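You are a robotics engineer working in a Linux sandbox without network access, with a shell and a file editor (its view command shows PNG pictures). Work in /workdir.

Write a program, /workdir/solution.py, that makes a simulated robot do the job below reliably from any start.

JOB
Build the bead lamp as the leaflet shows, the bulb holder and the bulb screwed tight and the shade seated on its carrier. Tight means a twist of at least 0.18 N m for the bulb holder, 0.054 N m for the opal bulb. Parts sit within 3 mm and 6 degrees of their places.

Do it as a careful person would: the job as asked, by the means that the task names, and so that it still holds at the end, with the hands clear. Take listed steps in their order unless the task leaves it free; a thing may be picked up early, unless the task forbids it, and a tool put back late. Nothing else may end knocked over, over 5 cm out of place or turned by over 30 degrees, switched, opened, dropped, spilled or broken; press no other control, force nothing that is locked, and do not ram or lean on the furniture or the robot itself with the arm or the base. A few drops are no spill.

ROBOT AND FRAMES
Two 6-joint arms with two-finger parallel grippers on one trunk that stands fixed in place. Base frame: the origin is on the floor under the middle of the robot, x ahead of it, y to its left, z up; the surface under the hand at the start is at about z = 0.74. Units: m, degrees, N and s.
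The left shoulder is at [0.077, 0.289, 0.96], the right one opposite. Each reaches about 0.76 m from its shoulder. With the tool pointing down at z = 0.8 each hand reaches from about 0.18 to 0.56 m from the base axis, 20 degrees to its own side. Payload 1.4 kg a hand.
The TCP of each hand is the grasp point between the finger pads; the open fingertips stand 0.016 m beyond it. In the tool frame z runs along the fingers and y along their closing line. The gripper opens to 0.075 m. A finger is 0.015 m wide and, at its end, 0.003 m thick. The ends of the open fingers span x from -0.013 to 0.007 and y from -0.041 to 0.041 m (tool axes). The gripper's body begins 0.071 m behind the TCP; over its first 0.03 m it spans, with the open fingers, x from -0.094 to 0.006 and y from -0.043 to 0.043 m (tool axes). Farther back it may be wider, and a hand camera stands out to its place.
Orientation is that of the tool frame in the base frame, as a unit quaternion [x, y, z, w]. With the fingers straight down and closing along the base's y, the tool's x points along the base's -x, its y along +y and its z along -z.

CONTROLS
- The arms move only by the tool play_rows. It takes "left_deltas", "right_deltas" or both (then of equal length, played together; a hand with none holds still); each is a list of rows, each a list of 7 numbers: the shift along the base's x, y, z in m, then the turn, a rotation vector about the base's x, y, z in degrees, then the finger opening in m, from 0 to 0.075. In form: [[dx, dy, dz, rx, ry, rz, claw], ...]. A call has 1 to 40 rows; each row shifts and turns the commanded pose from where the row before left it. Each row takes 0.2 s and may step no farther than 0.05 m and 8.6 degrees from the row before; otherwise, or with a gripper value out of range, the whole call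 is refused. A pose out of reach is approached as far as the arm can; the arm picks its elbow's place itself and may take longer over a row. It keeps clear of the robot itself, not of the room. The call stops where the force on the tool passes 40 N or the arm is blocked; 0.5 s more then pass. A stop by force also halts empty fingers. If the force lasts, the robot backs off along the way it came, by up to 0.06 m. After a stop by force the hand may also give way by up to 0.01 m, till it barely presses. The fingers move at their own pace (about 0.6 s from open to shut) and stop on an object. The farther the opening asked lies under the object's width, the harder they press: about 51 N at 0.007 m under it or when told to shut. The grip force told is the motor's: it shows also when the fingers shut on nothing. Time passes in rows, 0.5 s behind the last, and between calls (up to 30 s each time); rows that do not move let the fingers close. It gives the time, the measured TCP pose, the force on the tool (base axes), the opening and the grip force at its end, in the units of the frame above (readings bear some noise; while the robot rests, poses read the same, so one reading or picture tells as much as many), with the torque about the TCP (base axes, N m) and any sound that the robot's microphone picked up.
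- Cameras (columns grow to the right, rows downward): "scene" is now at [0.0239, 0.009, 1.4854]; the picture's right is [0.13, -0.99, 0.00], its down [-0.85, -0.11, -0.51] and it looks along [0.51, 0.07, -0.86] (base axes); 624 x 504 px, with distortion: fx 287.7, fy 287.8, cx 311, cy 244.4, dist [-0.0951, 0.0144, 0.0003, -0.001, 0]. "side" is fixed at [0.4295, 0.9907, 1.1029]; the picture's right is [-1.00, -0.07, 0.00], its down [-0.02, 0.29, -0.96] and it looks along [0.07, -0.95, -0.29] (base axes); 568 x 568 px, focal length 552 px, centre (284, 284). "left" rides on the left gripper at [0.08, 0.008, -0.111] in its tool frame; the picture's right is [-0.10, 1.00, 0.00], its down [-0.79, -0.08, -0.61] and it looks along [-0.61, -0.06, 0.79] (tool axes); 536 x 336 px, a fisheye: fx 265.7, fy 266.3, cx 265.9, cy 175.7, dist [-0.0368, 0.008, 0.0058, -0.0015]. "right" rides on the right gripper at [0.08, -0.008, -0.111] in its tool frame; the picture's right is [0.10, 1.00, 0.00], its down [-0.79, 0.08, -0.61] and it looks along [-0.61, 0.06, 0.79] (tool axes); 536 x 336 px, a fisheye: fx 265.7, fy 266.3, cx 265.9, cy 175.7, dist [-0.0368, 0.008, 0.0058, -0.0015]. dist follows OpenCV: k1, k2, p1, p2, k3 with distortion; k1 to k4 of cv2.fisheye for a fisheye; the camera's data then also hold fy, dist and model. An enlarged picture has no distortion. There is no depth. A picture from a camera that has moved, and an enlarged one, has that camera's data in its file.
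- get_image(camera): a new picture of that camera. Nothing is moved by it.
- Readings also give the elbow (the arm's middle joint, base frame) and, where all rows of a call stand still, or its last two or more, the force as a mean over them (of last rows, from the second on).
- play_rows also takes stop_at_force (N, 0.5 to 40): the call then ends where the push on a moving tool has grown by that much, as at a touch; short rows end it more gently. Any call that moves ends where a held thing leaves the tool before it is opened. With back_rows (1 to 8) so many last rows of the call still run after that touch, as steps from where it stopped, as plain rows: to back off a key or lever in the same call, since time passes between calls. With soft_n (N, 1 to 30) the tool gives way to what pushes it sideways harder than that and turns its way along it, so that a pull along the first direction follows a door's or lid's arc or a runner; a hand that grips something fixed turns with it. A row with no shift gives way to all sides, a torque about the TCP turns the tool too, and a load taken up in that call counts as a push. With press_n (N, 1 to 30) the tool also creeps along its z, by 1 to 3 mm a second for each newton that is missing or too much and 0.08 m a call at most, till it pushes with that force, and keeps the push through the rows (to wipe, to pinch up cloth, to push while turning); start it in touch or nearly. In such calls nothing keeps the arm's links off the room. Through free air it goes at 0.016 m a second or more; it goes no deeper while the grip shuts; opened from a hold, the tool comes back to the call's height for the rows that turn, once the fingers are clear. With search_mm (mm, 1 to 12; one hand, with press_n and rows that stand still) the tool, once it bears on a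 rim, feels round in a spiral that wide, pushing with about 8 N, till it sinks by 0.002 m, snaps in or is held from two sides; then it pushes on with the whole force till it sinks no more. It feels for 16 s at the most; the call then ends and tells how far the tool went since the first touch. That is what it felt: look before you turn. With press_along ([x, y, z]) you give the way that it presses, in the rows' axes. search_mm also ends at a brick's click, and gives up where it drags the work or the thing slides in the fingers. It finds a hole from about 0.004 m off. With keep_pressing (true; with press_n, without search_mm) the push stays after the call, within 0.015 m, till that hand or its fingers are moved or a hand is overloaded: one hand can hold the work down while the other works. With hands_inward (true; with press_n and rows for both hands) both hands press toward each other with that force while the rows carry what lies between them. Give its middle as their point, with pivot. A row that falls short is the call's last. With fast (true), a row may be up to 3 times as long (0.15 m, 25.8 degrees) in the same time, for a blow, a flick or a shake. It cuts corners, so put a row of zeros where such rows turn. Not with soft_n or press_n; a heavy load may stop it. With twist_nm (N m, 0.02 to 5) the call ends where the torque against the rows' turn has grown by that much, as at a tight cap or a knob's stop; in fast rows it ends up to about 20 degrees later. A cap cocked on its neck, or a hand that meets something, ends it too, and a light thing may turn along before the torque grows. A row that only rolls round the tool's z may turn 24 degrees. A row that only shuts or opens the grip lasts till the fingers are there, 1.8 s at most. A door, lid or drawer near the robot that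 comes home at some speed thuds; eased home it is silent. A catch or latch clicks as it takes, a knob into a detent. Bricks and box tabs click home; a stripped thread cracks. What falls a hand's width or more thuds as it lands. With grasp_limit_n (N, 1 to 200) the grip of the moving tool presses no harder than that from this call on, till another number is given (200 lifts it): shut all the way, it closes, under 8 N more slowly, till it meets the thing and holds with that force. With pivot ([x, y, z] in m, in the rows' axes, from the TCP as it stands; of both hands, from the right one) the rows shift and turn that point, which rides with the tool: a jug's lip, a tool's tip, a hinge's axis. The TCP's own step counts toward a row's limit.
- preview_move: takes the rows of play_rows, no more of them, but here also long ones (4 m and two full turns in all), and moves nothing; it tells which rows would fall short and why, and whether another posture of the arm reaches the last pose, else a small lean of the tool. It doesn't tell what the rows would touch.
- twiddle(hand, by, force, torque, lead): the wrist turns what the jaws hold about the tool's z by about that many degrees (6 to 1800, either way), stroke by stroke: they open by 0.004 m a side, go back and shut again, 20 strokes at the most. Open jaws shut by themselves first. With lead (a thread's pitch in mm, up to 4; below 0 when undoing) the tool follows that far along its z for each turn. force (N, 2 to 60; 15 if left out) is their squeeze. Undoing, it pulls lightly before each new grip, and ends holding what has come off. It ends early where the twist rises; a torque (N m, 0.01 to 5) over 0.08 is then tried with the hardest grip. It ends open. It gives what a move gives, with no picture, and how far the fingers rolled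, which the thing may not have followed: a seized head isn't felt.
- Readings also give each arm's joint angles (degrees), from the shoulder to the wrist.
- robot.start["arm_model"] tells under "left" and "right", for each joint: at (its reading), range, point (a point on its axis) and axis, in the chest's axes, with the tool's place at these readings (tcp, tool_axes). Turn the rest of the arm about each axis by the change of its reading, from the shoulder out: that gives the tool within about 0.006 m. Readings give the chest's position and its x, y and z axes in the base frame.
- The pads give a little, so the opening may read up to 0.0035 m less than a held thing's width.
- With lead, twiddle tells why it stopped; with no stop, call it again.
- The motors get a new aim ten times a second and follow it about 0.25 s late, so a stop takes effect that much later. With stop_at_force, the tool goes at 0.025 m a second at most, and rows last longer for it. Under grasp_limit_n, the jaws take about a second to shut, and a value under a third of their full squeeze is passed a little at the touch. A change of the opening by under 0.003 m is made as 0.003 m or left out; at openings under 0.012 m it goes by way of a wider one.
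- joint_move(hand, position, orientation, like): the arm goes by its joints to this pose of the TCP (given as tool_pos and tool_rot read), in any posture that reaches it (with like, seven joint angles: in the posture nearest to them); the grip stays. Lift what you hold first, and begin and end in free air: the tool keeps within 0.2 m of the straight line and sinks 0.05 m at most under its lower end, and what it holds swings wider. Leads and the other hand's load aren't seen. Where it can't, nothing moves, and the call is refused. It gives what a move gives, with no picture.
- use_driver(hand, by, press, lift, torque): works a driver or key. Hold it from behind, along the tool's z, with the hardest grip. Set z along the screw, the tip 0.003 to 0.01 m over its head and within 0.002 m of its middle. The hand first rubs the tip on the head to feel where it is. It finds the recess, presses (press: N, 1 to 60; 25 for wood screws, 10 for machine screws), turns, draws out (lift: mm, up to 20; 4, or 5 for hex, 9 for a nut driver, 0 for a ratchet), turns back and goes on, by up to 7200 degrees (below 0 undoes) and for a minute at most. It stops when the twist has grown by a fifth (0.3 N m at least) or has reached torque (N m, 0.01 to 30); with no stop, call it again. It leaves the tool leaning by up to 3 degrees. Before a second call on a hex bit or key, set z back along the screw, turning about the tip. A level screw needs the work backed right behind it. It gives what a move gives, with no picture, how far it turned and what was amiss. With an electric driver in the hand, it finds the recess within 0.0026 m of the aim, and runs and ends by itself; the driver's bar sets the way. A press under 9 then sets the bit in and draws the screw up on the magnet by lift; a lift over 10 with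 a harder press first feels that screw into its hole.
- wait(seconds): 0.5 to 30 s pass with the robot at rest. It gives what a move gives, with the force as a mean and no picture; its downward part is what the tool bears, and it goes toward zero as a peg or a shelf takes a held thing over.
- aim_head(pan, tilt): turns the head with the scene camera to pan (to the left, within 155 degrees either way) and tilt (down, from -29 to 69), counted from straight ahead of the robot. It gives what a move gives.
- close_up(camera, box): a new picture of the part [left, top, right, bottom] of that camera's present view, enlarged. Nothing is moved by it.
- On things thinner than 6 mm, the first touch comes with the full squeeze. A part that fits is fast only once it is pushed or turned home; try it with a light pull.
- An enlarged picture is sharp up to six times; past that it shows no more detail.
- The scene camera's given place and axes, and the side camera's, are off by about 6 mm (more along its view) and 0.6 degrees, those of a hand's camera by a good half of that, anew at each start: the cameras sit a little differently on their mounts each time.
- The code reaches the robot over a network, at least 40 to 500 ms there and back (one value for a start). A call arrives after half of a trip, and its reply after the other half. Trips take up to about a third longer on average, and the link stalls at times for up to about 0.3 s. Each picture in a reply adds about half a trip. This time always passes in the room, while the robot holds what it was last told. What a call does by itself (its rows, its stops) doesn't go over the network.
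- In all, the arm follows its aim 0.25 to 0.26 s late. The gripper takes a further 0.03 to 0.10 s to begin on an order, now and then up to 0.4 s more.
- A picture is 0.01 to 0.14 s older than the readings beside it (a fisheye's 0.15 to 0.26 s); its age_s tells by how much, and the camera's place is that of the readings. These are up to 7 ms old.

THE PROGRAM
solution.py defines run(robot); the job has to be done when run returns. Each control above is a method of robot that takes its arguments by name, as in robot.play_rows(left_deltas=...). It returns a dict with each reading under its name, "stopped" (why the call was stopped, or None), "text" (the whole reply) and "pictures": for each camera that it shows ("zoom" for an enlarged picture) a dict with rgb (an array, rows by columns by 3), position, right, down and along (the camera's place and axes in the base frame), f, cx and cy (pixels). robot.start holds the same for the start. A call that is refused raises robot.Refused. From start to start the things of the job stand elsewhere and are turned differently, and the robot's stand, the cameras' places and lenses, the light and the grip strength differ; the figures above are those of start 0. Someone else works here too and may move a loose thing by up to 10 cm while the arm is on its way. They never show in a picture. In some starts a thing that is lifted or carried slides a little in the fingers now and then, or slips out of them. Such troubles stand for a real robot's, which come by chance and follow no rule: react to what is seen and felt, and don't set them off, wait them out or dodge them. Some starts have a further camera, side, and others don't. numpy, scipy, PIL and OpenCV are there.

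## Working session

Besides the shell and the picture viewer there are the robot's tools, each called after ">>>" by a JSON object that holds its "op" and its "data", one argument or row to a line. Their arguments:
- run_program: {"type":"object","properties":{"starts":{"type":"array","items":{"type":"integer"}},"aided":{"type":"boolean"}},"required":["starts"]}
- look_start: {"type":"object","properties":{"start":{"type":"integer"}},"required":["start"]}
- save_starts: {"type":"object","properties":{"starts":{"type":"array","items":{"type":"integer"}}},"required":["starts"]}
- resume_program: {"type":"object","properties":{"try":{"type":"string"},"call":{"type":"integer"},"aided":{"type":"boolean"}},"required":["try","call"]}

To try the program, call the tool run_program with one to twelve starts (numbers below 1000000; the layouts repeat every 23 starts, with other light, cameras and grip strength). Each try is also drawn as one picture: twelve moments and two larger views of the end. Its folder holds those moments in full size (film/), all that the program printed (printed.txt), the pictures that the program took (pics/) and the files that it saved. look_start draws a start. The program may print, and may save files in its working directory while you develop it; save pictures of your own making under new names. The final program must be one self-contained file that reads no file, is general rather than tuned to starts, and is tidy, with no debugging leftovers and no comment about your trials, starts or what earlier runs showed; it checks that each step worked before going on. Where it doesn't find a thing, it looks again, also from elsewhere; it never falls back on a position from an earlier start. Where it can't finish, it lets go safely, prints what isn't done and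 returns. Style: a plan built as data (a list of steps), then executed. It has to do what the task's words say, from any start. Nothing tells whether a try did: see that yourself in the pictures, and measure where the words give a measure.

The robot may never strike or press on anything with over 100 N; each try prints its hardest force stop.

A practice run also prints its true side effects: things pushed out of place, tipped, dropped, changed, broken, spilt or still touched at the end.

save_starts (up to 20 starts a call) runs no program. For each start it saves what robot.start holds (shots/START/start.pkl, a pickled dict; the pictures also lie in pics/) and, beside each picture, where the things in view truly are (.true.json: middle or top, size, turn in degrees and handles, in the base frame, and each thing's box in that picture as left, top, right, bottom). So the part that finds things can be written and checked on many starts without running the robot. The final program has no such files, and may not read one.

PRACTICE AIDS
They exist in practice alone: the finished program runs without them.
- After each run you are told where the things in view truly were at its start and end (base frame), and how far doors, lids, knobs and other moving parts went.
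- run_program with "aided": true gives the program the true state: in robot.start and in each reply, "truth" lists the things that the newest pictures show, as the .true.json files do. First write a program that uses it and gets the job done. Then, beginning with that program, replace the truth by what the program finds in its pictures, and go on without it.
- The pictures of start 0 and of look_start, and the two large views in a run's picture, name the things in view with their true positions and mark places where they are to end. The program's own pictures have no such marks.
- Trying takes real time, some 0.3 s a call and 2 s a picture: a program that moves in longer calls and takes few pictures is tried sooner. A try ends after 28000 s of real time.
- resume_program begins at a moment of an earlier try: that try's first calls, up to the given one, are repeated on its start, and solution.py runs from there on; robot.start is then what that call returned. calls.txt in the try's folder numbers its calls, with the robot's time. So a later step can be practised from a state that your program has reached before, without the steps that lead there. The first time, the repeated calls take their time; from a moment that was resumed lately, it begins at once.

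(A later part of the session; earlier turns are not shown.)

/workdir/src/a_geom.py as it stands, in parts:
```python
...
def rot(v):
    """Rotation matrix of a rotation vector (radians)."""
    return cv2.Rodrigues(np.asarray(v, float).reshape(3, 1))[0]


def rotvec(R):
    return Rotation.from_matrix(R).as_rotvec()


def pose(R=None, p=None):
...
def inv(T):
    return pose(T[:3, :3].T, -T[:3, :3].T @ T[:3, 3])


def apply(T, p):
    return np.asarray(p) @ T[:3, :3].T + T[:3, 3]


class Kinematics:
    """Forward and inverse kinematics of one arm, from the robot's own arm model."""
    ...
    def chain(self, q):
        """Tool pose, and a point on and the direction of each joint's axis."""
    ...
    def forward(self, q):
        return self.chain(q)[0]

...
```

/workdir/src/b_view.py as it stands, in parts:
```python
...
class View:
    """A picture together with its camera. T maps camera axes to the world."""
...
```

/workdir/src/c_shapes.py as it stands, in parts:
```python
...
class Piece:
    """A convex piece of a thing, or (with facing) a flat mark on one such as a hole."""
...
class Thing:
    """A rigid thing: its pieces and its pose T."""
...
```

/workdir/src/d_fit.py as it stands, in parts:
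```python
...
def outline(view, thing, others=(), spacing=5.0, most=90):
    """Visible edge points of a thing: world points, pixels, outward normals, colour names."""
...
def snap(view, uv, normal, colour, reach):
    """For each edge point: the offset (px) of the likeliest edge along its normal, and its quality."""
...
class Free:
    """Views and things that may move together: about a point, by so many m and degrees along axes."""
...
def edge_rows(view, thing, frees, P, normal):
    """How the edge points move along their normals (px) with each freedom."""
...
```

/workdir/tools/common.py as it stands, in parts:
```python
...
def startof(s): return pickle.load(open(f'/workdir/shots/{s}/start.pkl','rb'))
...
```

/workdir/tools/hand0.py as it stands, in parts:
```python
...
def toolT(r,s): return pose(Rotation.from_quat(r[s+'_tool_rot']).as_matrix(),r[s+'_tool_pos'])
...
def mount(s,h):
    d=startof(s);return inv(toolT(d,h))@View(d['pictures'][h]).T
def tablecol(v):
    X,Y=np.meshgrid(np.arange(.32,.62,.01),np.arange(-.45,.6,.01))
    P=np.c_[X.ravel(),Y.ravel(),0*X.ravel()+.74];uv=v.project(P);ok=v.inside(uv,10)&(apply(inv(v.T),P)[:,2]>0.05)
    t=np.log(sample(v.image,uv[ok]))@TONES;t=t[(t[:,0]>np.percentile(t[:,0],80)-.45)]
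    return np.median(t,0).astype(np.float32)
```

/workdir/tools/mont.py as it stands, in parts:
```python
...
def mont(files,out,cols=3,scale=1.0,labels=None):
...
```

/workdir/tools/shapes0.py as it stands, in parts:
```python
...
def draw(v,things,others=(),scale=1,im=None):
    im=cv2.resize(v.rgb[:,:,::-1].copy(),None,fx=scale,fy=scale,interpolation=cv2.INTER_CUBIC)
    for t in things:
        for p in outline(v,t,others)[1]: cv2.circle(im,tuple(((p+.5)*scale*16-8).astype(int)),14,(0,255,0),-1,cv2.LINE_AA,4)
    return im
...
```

View /workdir/view/a.png

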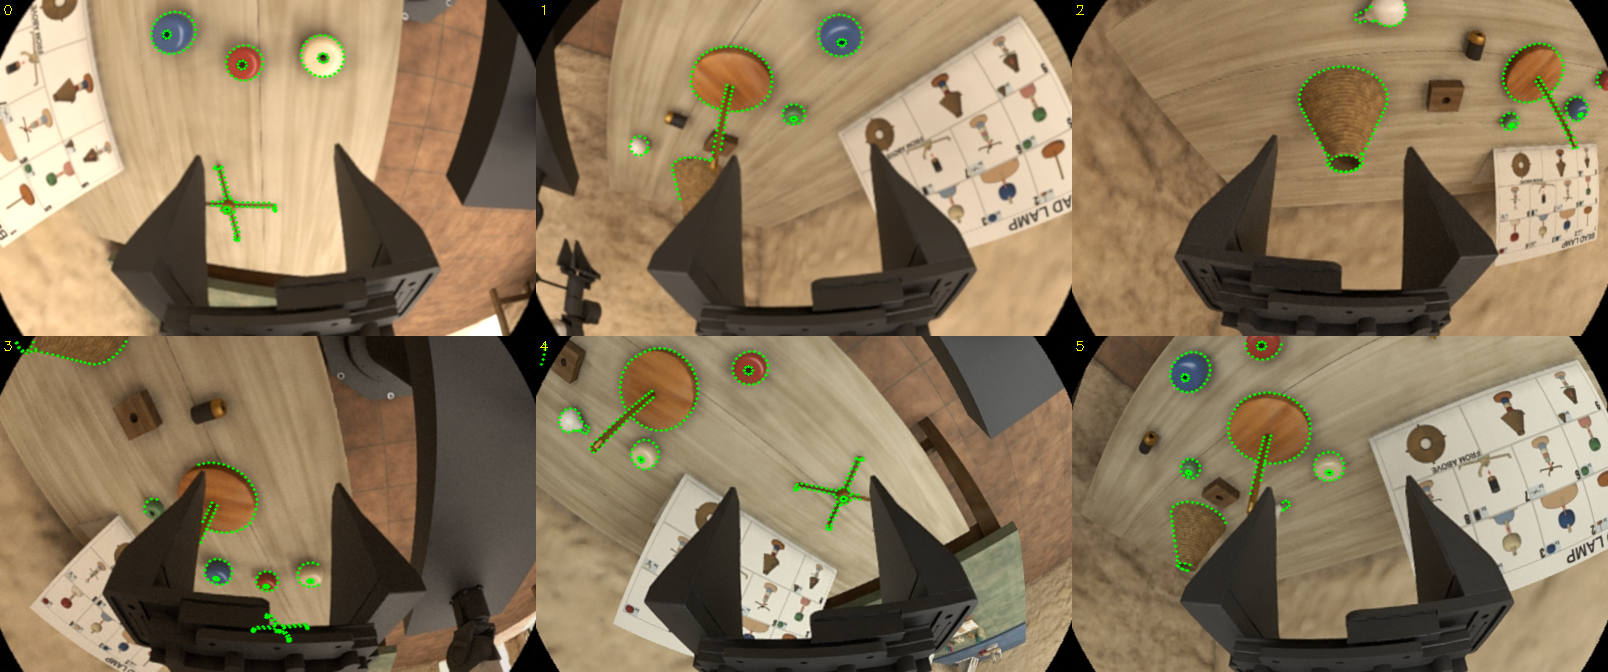

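```bash
cd /workdir; cat > tools/t7.py <<'E'
from hand0 import *
out=pickle.load(open('tools/handposes.pkl','rb'))
def torques(K,q):
    T,P,A=K.chain(q)
    ms=[(1,(P[1]+P[2])/2,1.4),(2,(P[2]+P[3])/2,1.0),(3,P[4],0.45),(4,P[5],0.4),(5,apply(T,[-0.04,0,-0.085]),0.6)]
    return np.array([sum(np.cross(p-P[j],[0,0,-9.81*m])@A[j] for k,p,m in ms if k>=j) for j in range(6)])
for s in(5,18):
  for h in('left','right'):
    K=Kinematics(startof(s),h);D=[o for o in out if o[0]==s and o[1]==h and o[7]>=6]
    for model in('off','off+mount','off+mount+sag','off+mount+sag+back','off+mount+sag+base','off+mount+sag+back+base','off+mount+sag+gsign','off+mount+sag+scale'):
        sig=np.r_[[.05]*6,[.003 if 'mount' in model else 1e-9]*3,[.007 if 'mount' in model else 1e-9]*3,[.005 if 'sag' in model else 1e-9]*6,[.005 if 'back' in model or 'gsign' in model or 'scale' in model else 1e-9]*6,[.005 if 'base' in model else 1e-9]*3,[.01 if 'base' in model else 1e-9]*3]
        def errs(x):
            p=x*sig;R=[]
            for _,_,q,dq,Tr,Tm,cov,*_ in D:
                tq=torques(K,q)
                ex=np.sign(dq) if 'back' in model else np.tanh(tq/.1) if 'gsign' in model else 3*(q-np.radians([0,20,90,60,90,0]))
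                T=pose(rot(p[27:30]),p[24:27]+K.points[0]-rot(p[27:30])@K.points[0])@K.forward(q+p[:6]+p[12:18]*tq+p[18:24]*ex)@pose(rot(p[9:12]),p[6:9])
                E=inv(T)@Tm;R.append(np.r_[E[:3,3],rotvec(E[:3,:3])])
            return np.array(R)
        W=[np.linalg.cholesky(np.linalg.inv(o[6]+np.diag(np.r_[[.0003]*3,[.001]*3]**2))).T for o in D]
        f=lambda x:np.r_[np.concatenate([w@e for w,e in zip(W,errs(x))]),x]
        r=least_squares(f,np.zeros(30),loss='soft_l1',max_nfev=15);e=errs(r.x);p=r.x*sig
        print(s,h,'%-26s'%model,'mm',(np.sqrt((e[:,:3]**2).mean(0))*1e3).round(2),'deg',np.degrees(np.sqrt((e[:,3:]**2).mean(0))).round(2),round(r.cost))
        if model in('off+mount+sag+back','off+mount+sag+base'): print('      off',np.degrees(p[:6]).round(1),'mount',(p[6:9]*1e3).round(1),np.degrees(p[9:12]).round(1),'sag',np.degrees(p[12:18]).round(2),'back',np.degrees(p[18:24]).round(2),'base',(p[24:27]*1e3).round(1),np.degrees(p[27:]).round(2))
E
timeout 550 python3 tools/t7.py
```

```text
5 left off                        mm [2.83 1.76 1.46] deg [0.28 0.28 0.17] 211
5 left off+mount                  mm [1.29 1.98 1.32] deg [0.25 0.27 0.16] 158
5 left off+mount+sag              mm [1.36 1.42 1.04] deg [0.18 0.27 0.16] 132
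5 left off+mount+sag+back         mm [1.12 1.13 1.09] deg [0.17 0.26 0.18] 110
      off [-0.5 -0.5 -0.6  0.5 -0.5  1.9] mount [ 2.  -1.9  2.7] [-0.3 -0.  -0. ] sag [0.   0.09 0.13 0.26 0.04 0.03] back [-0.13 -0.07 -0.01 -0.02  0.04  0.03] base [0. 0. 0.] [0. 0. 0.]
5 left off+mount+sag+base         mm [0.78 0.52 0.52] deg [0.09 0.17 0.15] 54
      off [-0.3 -0.4  1.   0.9 -0.7  2.1] mount [ 2.1 -1.4  0.5] [-0.2 -0.1 -0. ] sag [ 0.    0.06 -0.1   0.16 -0.08  0.03] back [ 0. -0. -0.  0.  0.  0.] base [ 4.4  0.2 -4.9] [ 0.26 -0.69  0.01]
5 left off+mount+sag+back+base    mm [0.51 0.52 0.37] deg [0.09 0.14 0.11] 32
5 left off+mount+sag+gsign        mm [1.35 1.4  1.07] deg [0.18 0.27 0.16] 132
5 left off+mount+sag+scale        mm [1.24 1.12 1.17] deg [0.17 0.26 0.24] 117
5 right off                        mm [2.99 1.12 1.39] deg [0.38 0.38 0.23] 220
5 right off+mount                  mm [1.4  1.03 1.19] deg [0.42 0.28 0.23] 159
5 right off+mount+sag              mm [1.1  0.89 1.03] deg [0.38 0.23 0.22] 139
5 right off+mount+sag+back         mm [0.9  0.91 1.01] deg [0.35 0.21 0.15] 87
      off [ 0.3 -1.4  1.6 -1.3  1.1  0.6] mount [-1.3 -2.2 -4.3] [-0.3 -0.   0. ] sag [ 0.    0.12 -0.04  0.17  0.11 -0.02] back [-0.19 -0.03  0.02 -0.04 -0.07 -0.02] base [0. 0. 0.] [0. 0. 0.]
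5 right off+mount+sag+base         mm [0.95 0.87 0.86] deg [0.21 0.1  0.19] 72
      off [ 0.2  0.4  1.5 -0.7  0.2  0.7] mount [-0.8 -2.5 -5.1] [-0.1 -0.3  0. ] sag [ 0.    0.04 -0.11  0.33  0.7   0.01] back [ 0. -0.  0.  0.  0.  0.] base [ 2.6 -0.4 -3.6] [ 0.01 -1.5   0.01]
5 right off+mount+sag+back+base    mm [0.47 0.78 0.87] deg [0.18 0.11 0.05] 34
5 right off+mount+sag+gsign        mm [1.13 0.86 1.02] deg [0.35 0.25 0.22] 135
5 right off+mount+sag+scale        mm [1.2  0.9  1.02] deg [0.35 0.22 0.2 ] 108
18 left off                        mm [2.33 2.4  2.8 ] deg [0.32 0.61 0.16] 246
18 left off+mount                  mm [1.98 2.07 2.73] deg [0.4  0.45 0.17] 209
18 left off+mount+sag              mm [1.99 1.72 1.75] deg [0.28 0.47 0.16] 148
18 left off+mount+sag+back         mm [2.02 1.71 1.65] deg [0.32 0.44 0.17] 147
      off [-0.1 -2.1  1.6 -2.  -0.5  3.7] mount [-0.1 -0.4  0.1] [-0.  -0.4 -0.1] sag [-0.    0.11  0.07 -0.01  0.03  0.  ] back [-0.04  0.12  0.02 -0.03 -0.01 -0.01] base [0. 0. 0.] [0. 0. 0.]
18 left off+mount+sag+base         mm [0.53 0.87 0.37] deg [0.09 0.17 0.16] 51
      off [-0.3  0.3  0.1 -1.6 -0.9  3.6] mount [-0.2 -1.   1. ] [-0.1 -0.4 -0. ] sag [-0.    0.04  0.04  0.1   0.02  0.02] back [-0.  0.  0.  0.  0.  0.] base [-4.5  2.2 -1.6] [ 0.11 -1.12  0.01]
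18 left off+mount+sag+back+base    mm [0.67 0.68 0.4 ] deg [0.08 0.16 0.09] 31
18 left off+mount+sag+gsign        mm [1.98 1.73 1.73] deg [0.28 0.48 0.16] 148
18 left off+mount+sag+scale        mm [1.61 1.39 1.7 ] deg [0.32 0.5  0.15] 139
18 right off                        mm [2.75 3.65 1.97] deg [0.37 0.41 0.28] 328
18 right off+mount                  mm [2.21 1.79 2.3 ] deg [0.36 0.46 0.28] 273
18 right off+mount+sag              mm [2.32 1.52 2.13] deg [0.3  0.47 0.28] 256
18 right off+mount+sag+back         mm [1.91 0.66 1.89] deg [0.26 0.46 0.17] 172
      off [-0.6  1.5 -4.4  3.   1.3  2.1] mount [ 4.1  3.1 -0. ] [-0.   0.1  0. ] sag [ 0.    0.01  0.43 -0.24  2.05 -0.01] back [-0.32 -0.12 -0.04 -0.05 -0.04  0.1 ] base [0. 0. 0.] [0. 0. 0.]
18 right off+mount+sag+base         mm [1.32 0.67 0.91] deg [0.15 0.18 0.21] 92
      off [ 0.1 -0.   1.4  1.8  0.3  2.9] mount [ 3.4  2.6 -2.4] [ 0.3 -0.2  0. ] sag [ 0.    0.06 -0.06  0.63  1.69  0.  ] back [-0. -0. -0.  0.  0. -0.] base [13.5 -0.5 -0.8] [-0.02 -1.28  0.  ]
18 right off+mount+sag+back+base    mm [0.8  0.88 0.9 ] deg [0.12 0.2  0.11] 60
18 right off+mount+sag+gsign        mm [2.14 1.67 2.08] deg [0.29 0.45 0.28] 248
18 right off+mount+sag+scale        mm [2.6  0.87 1.93] deg [0.27 0.44 0.25] 202
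```

```bash
cd /workdir
cat > tools/t8.py <<'E'
from hand0 import *
from scipy.spatial import cKDTree
def mk(p,op=0.075):
    o=[]
    for s in(1,-1):
        secs=[(p['zt'],p['lo0'],p['hi0'],p['t0']),(13,p['lo1'],p['hi1'],p['t1']),(-28,p['lo2'],p['hi2'],p['t2'])]
        pts=[[x,s*(op*500+p['y']+y),z] for z,lo,hi,t in secs for x,y in((lo,0),(hi,0),(hi,t),(lo,2.5))]
        o.append(Piece(np.array(pts)/1000,'robot'))
        secs=[(-28,p['lo2'],p['hi2'],p['t2']),(-62,p['lo3'],p['hi2'],p['t3'])]
        pts=[[x,s*(op*500+p['y']+y),z] for z,lo,hi,t in secs for x,y in((lo,0),(hi,0),(hi,t),(lo,2.5))]
        o.append(Piece(np.array(pts)/1000,'robot'))
    return o
p=dict(zt=16,lo0=-6,hi0=4.5,t0=2,lo1=-9,hi1=6,t1=3,lo2=-40,hi2=7,t2=14,lo3=-70,t3=23,y=0);ks=list(p);p0=dict(p)
obs=[]
for s in range(23):
    d=startof(s)
    for h in('left','right'):
        v=View(d['pictures'][h]);v.table=tablecol(v);obs.append((v,toolT(d,h)))
for it in range(5):
    H=np.eye(len(ks))/1.5**2;g=np.array([(p0[k]-p[k])/1.5**2 for k in ks]);X=[];ims=[];sc=[]
    for v,T in obs:
        v.T=v.given.copy();th=Thing('h',mk(p),T);fr=Free([v],v.T[:3,3],0.002,0.2,T[:3,:3])
        sc.append(fit([(v,th)],[fr],search=0.008,reaches=(0.003,0.002,0.001))[0][0]);X.append((inv(T)@v.T@inv(v.given)@T)[:3,3])
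        P,uv,nr,col=outline(v,th);ok=apply(inv(T),P)[:,2]>-0.055;P,uv,nr,col=P[ok],uv[ok],nr[ok],col[ok]
        Jp,gain=edge_rows(v,th,[fr],P,nr);off,q=snap(v,uv,nr,col,4);J=[]
        for k in ks:
            p2=dict(p);p2[k]+=.1;_,u2,n2,_=outline(v,Thing('h',mk(p2),T),(),0.7,2000)
            dd,i=cKDTree(np.c_[u2,n2*8]).query(np.c_[uv,nr*8]);J.append(np.where(dd<2,((u2[i]-uv)*n2[i]).sum(1)/.1,0))
        J=np.array(J).T;w=q**2/(1+(off/1.5)**2)**2
        A=np.linalg.inv((Jp.T*w)@Jp+np.eye(6));B=(Jp.T*w)@J
        H+=(J.T*w)@J-B.T@A@B;g+=(J.T*w)@off-B.T@A@((Jp.T*w)@off-fr.x)
        if len(ims)<2: ims.append(draw(v,[th],scale=2)[240:,150:950])
    for k,x in zip(ks,np.linalg.solve(H,g)): p[k]+=x
    X=np.array(X)*1e3;print({k:round(float(x),1) for k,x in p.items()},X.mean(0).round(1),X.std(0).round(1),np.percentile(sc,[0,50]).round(2))
mont(ims,'view/a.png',2,1)
E
rm view/a.png; timeout 550 python3 tools/t8.py
```

```text
{'zt': 16.2, 'lo0': -4.8, 'hi0': 4.8, 't0': -0.5, 'lo1': -10.2, 'hi1': 6.0, 't1': 1.9, 'lo2': -38.5, 'hi2': 6.8, 't2': 13.5, 'lo3': -69.8, 't3': 24.7, 'y': 0.2} [0.3 0.  1.1] [1.8 2.1 1.5] [0.29 0.42]
{'zt': 16.2, 'lo0': -6.5, 'hi0': 4.6, 't0': -0.2, 'lo1': -11.2, 'hi1': 6.6, 't1': 0.9, 'lo2': -38.6, 'hi2': 6.9, 't2': 12.7, 'lo3': -67.8, 't3': 25.6, 'y': 0.5} [-0.3  0.1  0.7] [2.  2.2 1.8] [0.25 0.5 ]
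{'zt': 16.6, 'lo0': -6.8, 'hi0': 4.3, 't0': -0.2, 'lo1': -11.9, 'hi1': 6.9, 't1': 0.5, 'lo2': -38.8, 'hi2': 7.3, 't2': 12.0, 'lo3': -66.7, 't3': 25.9, 'y': 0.8} [-0.5 -0.   0.5] [2.1 2.2 1.8] [0.32 0.56]
{'zt': 16.8, 'lo0': -6.1, 'hi0': 3.6, 't0': -0.2, 'lo1': -12.2, 'hi1': 6.8, 't1': 0.3, 'lo2': -39.3, 'hi2': 7.7, 't2': 11.0, 'lo3': -64.9, 't3': 25.3, 'y': 0.9} [-0.2  0.1  0.5] [2.1 2.2 1.9] [0.27 0.59]
{'zt': 16.9, 'lo0': -5.8, 'hi0': 3.1, 't0': -0.1, 'lo1': -12.2, 'hi1': 6.7, 't1': 0.2, 'lo2': -39.3, 'hi2': 8.4, 't2': 10.0, 'lo3': -63.7, 't3': 24.4, 'y': 0.9} [-0.3  0.   0.2] [2.1 2.3 1.8] [0.34 0.6 ]
```

View /workdir/view/a.png

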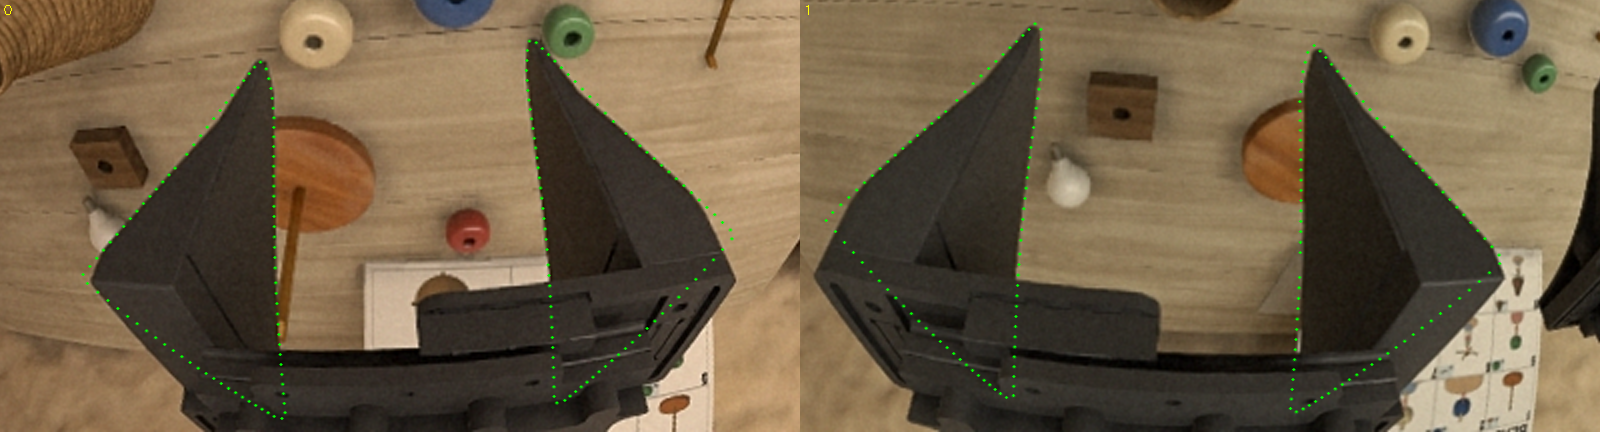

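```bash
cd /workdir; ls; ls src tools exp; wc -l src/*.py; cat src/a_geom.py; cat exp/watchdog.py; cat tools/build.py
```

```text
exp
pics
runs
shots
solution.py
src
start0
tools
view
exp:
collect.py
watchdog.py

src:
a_geom.py
b_view.py
c_shapes.py
d_fit.py

tools:
build.py
common.py
hand0.py
handposes.pkl
kin0.py
mont.py
shapes.pkl
shapes0.py
t1.py
t2.py
t3.py
t4.py
t5.py
t6.py
t7.py
t8.py
ws.py
   85 src/a_geom.py
   75 src/b_view.py
  110 src/c_shapes.py
  173 src/d_fit.py
  443 total
import math
import numpy as np
import cv2
from scipy.spatial.transform import Rotation
from scipy.optimize import least_squares
from scipy import ndimage

UP = np.array([0.0, 0.0, 1.0])


def unit(v):
    v = np.asarray(v, float)
    return v / np.linalg.norm(v)


def rot(v):
    """Rotation matrix of a rotation vector (radians)."""
    return cv2.Rodrigues(np.asarray(v, float).reshape(3, 1))[0]


def rotvec(R):
    return Rotation.from_matrix(R).as_rotvec()


def pose(R=None, p=None):
    T = np.eye(4)
    if R is not None:
        T[:3, :3] = R
    if p is not None:
        T[:3, 3] = p
    return T


def inv(T):
    return pose(T[:3, :3].T, -T[:3, :3].T @ T[:3, 3])


def apply(T, p):
    return np.asarray(p) @ T[:3, :3].T + T[:3, 3]


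class Kinematics:
    """Forward and inverse kinematics of one arm, from the robot's own arm model."""

    JOINTS = [0, 1, 3, 4, 5, 6]

    def __init__(self, start, side):
        m = start["arm_model"][side]
        chest = pose(np.array(start["chest axes"]).T, start["chest position"])
        self.points = apply(chest, np.array(m["point"])[self.JOINTS])
        axes = np.array(m["axis"])[self.JOINTS] @ chest[:3, :3].T
        self.axes = axes / np.linalg.norm(axes, axis=1)[:, None]
        self.at = np.radians(m["at"])[self.JOINTS]
        self.low, self.high = np.radians(m["range"])[self.JOINTS].T
        R = Rotation.from_matrix(np.array(m["tool_axes"]).T).as_matrix()
        self.tool = chest @ pose(R, m["tcp"])

    def chain(self, q):
        """Tool pose, and a point on and the direction of each joint's axis."""
        R, t = np.eye(3), np.zeros(3)
        points, axes = np.empty((6, 3)), np.empty((6, 3))
        for i in range(6):
            p, a = self.points[i], self.axes[i]
            points[i], axes[i] = R @ p + t, R @ a
            Ri = rot(a * (q[i] - self.at[i]))
            t = t + R @ (p - Ri @ p)
            R = R @ Ri
        return pose(R, t) @ self.tool, points, axes

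    def forward(self, q):
        return self.chain(q)[0]

    def inverse(self, T, q0, steps=40):
        """Joint angles for a pose, and how far (m) they stay from it."""
        q = np.array(q0, float)
        for _ in range(steps):
            F, points, axes = self.chain(q)
            e = np.r_[T[:3, 3] - F[:3, 3], 0.2 * rotvec(T[:3, :3] @ F[:3, :3].T)]
            miss = np.linalg.norm(e)
            if miss < 2e-5:
                break
            J = np.r_[np.cross(axes, F[:3, 3] - points).T, 0.2 * axes.T]
            dq = np.linalg.solve(J.T @ J + 1e-4 * np.eye(6), J.T @ e)
            q = np.clip(q + dq * min(1.0, 0.5 / np.abs(dq).max()), self.low, self.high)
        return q, miss
import os as _os, threading as _th, faulthandler as _fh, sys as _sys
def watchdog(seconds):
    _fh.dump_traceback_later(seconds, exit=True, file=open('watchdog.txt','w'))
    t=_th.Timer(seconds+5,lambda:_os._exit(3));t.daemon=True;t.start()
import sys,re
parts=sys.argv[1:]
out=[]
for p in parts:
    t=open(p).read()
    t=re.sub(r'^from [a-z]_\w+ import \*\n','',t,flags=re.M)
    out.append(t.strip('\n'))
open('/workdir/solution.py','w').write('\n\n\n'.join(out)+'\n')
```

```bash
cd /workdir; cat src/b_view.py src/c_shapes.py
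```

```text
from a_geom import *


# Log RGB to tones: brightness, red over green, green over blue.
TONES = np.array([[1 / 3, 2, 0], [1 / 3, -2, 2], [1 / 3, 0, -2]], np.float32)
EDGE = 0.025
# The range of each colour's tones, counted from the table's, just inside its outline.
COLOURS = {
    "brass": ((-1.1, 0.3, 0.7), (0.1, 0.8, 1.7)),
    "foot": ((-1.1, 0.42, 0.35), (0.0, 0.75, 0.85)),
    "blue": ((-1.0, -1.0, -1.4), (0.0, -0.1, -0.35)),
    "cream": ((-0.4, -0.08, -0.05), (0.6, 0.12, 0.22)),
    "red": ((-1.1, 0.5, -0.15), (-0.1, 1.6, 0.22)),
    "green": ((-1.0, -0.95, 0.05), (0.1, -0.28, 0.45)),
    "rope": ((-1.0, 0.18, 0.28), (-0.1, 0.42, 0.6)),
    "walnut": ((-1.3, 0.2, 0.15), (-0.35, 0.48, 0.45)),
    "black": ((-1.7, -0.08, -0.2), (-0.7, 0.15, 0.12)),
    "opal": ((-0.4, -0.15, -0.32), (0.7, 0.05, 0.03)),
    "steel": ((-0.9, -0.1, -0.15), (0.1, 0.15, 0.15)),
    "hole": ((-2.5, -1.5, -1.5), (-0.4, 2.0, 1.5)),
    "robot": ((-2.0, -0.3, -0.55), (-0.6, 0.08, 0.0)),
}


def likeness(tones, colour):
    """How well tones suit a colour, from 0 to 1."""
    low, high = np.float32(COLOURS[colour])
    excess = np.maximum(np.maximum(low - tones, tones - high), 0) / np.float32([0.25, 0.12, 0.16])
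    return np.exp(-0.5 * (excess ** 2).sum(-1))


class View:
    """A picture together with its camera. T maps camera axes to the world."""

    def __init__(self, picture, name="scene", table=None):
        self.name = name
        self.rgb = np.ascontiguousarray(picture["rgb"], np.uint8)
        self.height, self.width = self.rgb.shape[:2]
        R = np.array([picture["right"], picture["down"], picture["along"]], float).T
        self.given = pose(Rotation.from_matrix(R).as_matrix(), picture["position"])
        self.T = self.given.copy()
        self.f = float(picture["f"])
        self.focal = np.array([self.f, picture.get("fy", self.f)], float)
        self.centre = np.array([picture["cx"], picture["cy"]], float) - 0.5
        self.model = picture.get("model") if "dist" in picture else None
        self.dist = np.array(picture.get("dist", []), float)
        self.image = cv2.GaussianBlur(self.rgb.astype(np.float32), (0, 0), 0.6) + 12
        self.table = np.zeros(3, np.float32) if table is None else table

    def tones(self, colours):
        """Colours of this picture as tones, counted from the table's."""
        return np.log(colours) @ TONES - self.table

    def pixels(self, Pc):
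        """Pixels of points given in the camera's axes."""
        xy = Pc[..., :2] / np.maximum(Pc[..., 2:], 1e-3)
        if self.model == "fisheye":
            r = np.maximum(np.linalg.norm(Pc[..., :2], axis=-1, keepdims=True), 1e-9)
            t = np.minimum(np.arctan2(r, Pc[..., 2:]), 1.5)
            xy = Pc[..., :2] / r * t * np.polyval(np.r_[self.dist[::-1], 1.0], t * t)
        elif self.model:
            k1, k2, p1, p2, k3 = self.dist
            x, y = xy[..., 0], xy[..., 1]
            r2 = np.minimum(x * x + y * y, 4.0)
            s = 1 + r2 * (k1 + r2 * (k2 + r2 * k3))
            xy = np.stack([x * s + 2 * p1 * x * y + p2 * (r2 + 2 * x * x),
                           y * s + 2 * p2 * x * y + p1 * (r2 + 2 * y * y)], -1)
        return xy * self.focal + self.centre

    def project(self, P):
        return self.pixels(apply(inv(self.T), P))

    def inside(self, uv, margin=0.0):
        return ((uv[..., 0] >= margin) & (uv[..., 0] <= self.width - 1 - margin)
                & (uv[..., 1] >= margin) & (uv[..., 1] <= self.height - 1 - margin))
from b_view import *
from scipy.spatial import ConvexHull


class Piece:
    """A convex piece of a thing, or (with facing) a flat mark on one such as a hole."""

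    def __init__(self, points, colour, coarse=None, facing=None):
        self.points, self.colour, self.facing = np.asarray(points, float), colour, facing
        self.middle = (self.points.min(0) + self.points.max(0)) / 2
        self.radius = np.linalg.norm(self.points - self.middle, axis=1).max()
        if facing is None:
            planes = ConvexHull(self.points if coarse is None else coarse).equations
            self.planes = np.unique(planes.round(5), axis=0)

    def hides(self, eye, points, margin):
        """Which of the points this piece, grown by margin, hides from the eye."""
        n, d = self.planes[:, :3], self.planes[:, 3] - margin
        rays = points - eye
        speed = rays @ n.T
        t = -(n @ eye + d) / np.where(np.abs(speed) < 1e-12, 1e-12, speed)
        enter = np.where(speed < 0, t, 0.0).max(1)
        leave = np.where(speed >= 0, t, 1.0).min(1)
        return enter < np.minimum(leave, 1.0)


def rings(profile, count):
    a = np.arange(count) * 2 * np.pi / count
    return np.array([[r * c, r * s, z] for r, z in profile
                     for c, s in zip(np.cos(a), np.sin(a))]) / 1000


def lathe(profile, colour):
    """A turned piece from (radius, height) pairs in mm."""
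    few = list(profile[::max(1, len(profile) // 7)]) + [profile[-1]]
    return Piece(rings(profile, 72), colour, rings(few, 16))


def disc(radius, z, colour, facing=1):
    return Piece(rings([(radius, z)], 72), colour, facing=np.array([0.0, 0.0, facing]))


def prism(outline, low, high, colour, turn=0.0):
    """An (x, z) outline in mm drawn out along y, then turned about z by degrees."""
    points = np.array([[x, y, z] for x, z in outline for y in (low, high)]) / 1000
    return Piece(points @ rot(UP * np.radians(turn)).T, colour)


def oval(radius, half, z, power, count=33):
    a = np.linspace(-np.pi / 2, np.pi / 2, count)
    r, h = np.abs(np.cos(a)), np.abs(np.sin(a))
    s = (r ** power + h ** power) ** (-1 / power)
    return list(zip(np.maximum(radius * r * s, 0.01), z + half * np.sin(a) * s))


class Thing:
    """A rigid thing: its pieces and its pose T."""

    def __init__(self, name, pieces, T=None):
        self.name, self.pieces = name, pieces
        self.T = np.eye(4) if T is None else T.copy()
        corners = np.vstack([p.points for p in pieces])
        self.middle = (corners.min(0) + corners.max(0)) / 2
        self.radius = np.linalg.norm(corners - self.middle, axis=1).max()

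    @property
    def centre(self):
        return apply(self.T, self.middle)

    @property
    def axis(self):
        return self.T[:3, 2]

    def at(self, z):
        """The point of its axis at this height (m) over its lower end."""
        return self.T[:3, 3] + z * self.T[:3, 2]


def bead(colour, radius, height):
    t = np.sin(np.linspace(-np.pi / 2, np.pi / 2, 29))
    r = (radius - 0.2) * (0.75 - 0.14 * t * t + 0.25 * np.sqrt(1 - np.abs(t) ** 4.7))
    return [lathe(list(zip(r, height / 2 * (1 + t))), colour),
            disc(5.45, height - 1.5, "hole"), disc(5.45, 1.5, "hole", -1)]


def carrier():
    pieces = [lathe([(13, 0), (13, 14.4), (12.3, 15.1)], "brass"), disc(5.3, 14.9, "hole")]
    for turn in (0, 90, 180, 270):
        pieces += [prism([(10, 0), (82.8, 0), (82.8, 2.6), (10, 2.6)], -3.9, 3.9, "brass", turn),
                   prism([(79.8, 2.6), (82.8, 0), (87, 12.6), (84, 13.1)], -3.9, 3.9, "brass", turn)]
    return pieces


# Each part stands on its z = 0, with z along its axis.
SHAPES = {
    "foot": [lathe([(64.8, 0), (65.8, 1), (65.8, 17), (64.3, 18.5)], "foot"),
             lathe([(4.85, 18), (4.85, 169), (3.9, 170)], "brass")],
    "blue": bead("blue", 29, 38),
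    "cream": bead("cream", 26, 33),
    "red": bead("red", 23, 29),
    "green": bead("green", 20, 24),
    "carrier": carrier(),
    "holder": [lathe([(10.3, 0), (13.3, 5.9), (13.3, 13)], "brass"),
               lathe([(13.1, 13), (13.1, 42)], "black"), disc(5.3, 0.9, "hole", -1)],
    "bulb": [lathe(oval(22.4, 22.4, 47.5, 2), "opal"), lathe([(7, 16.8), (8.9, 19.8), (12.4, 31)], "opal"),
             lathe([(3.5, 0), (6.7, 3), (6.7, 16.8)], "steel")],
    "shade": [lathe([(75.3, 0), (77.3, 3), (26.6, 116.4)], "rope"),
              lathe([(24, 116.4), (26.7, 130), (24.7, 132)], "rope"), disc(22.6, 132, "hole")],
    "block": [prism([(-30, 0), (30, 0), (30, 22), (-30, 22)], -30, 30, "walnut"), disc(7.5, 22, "hole")],
}
```

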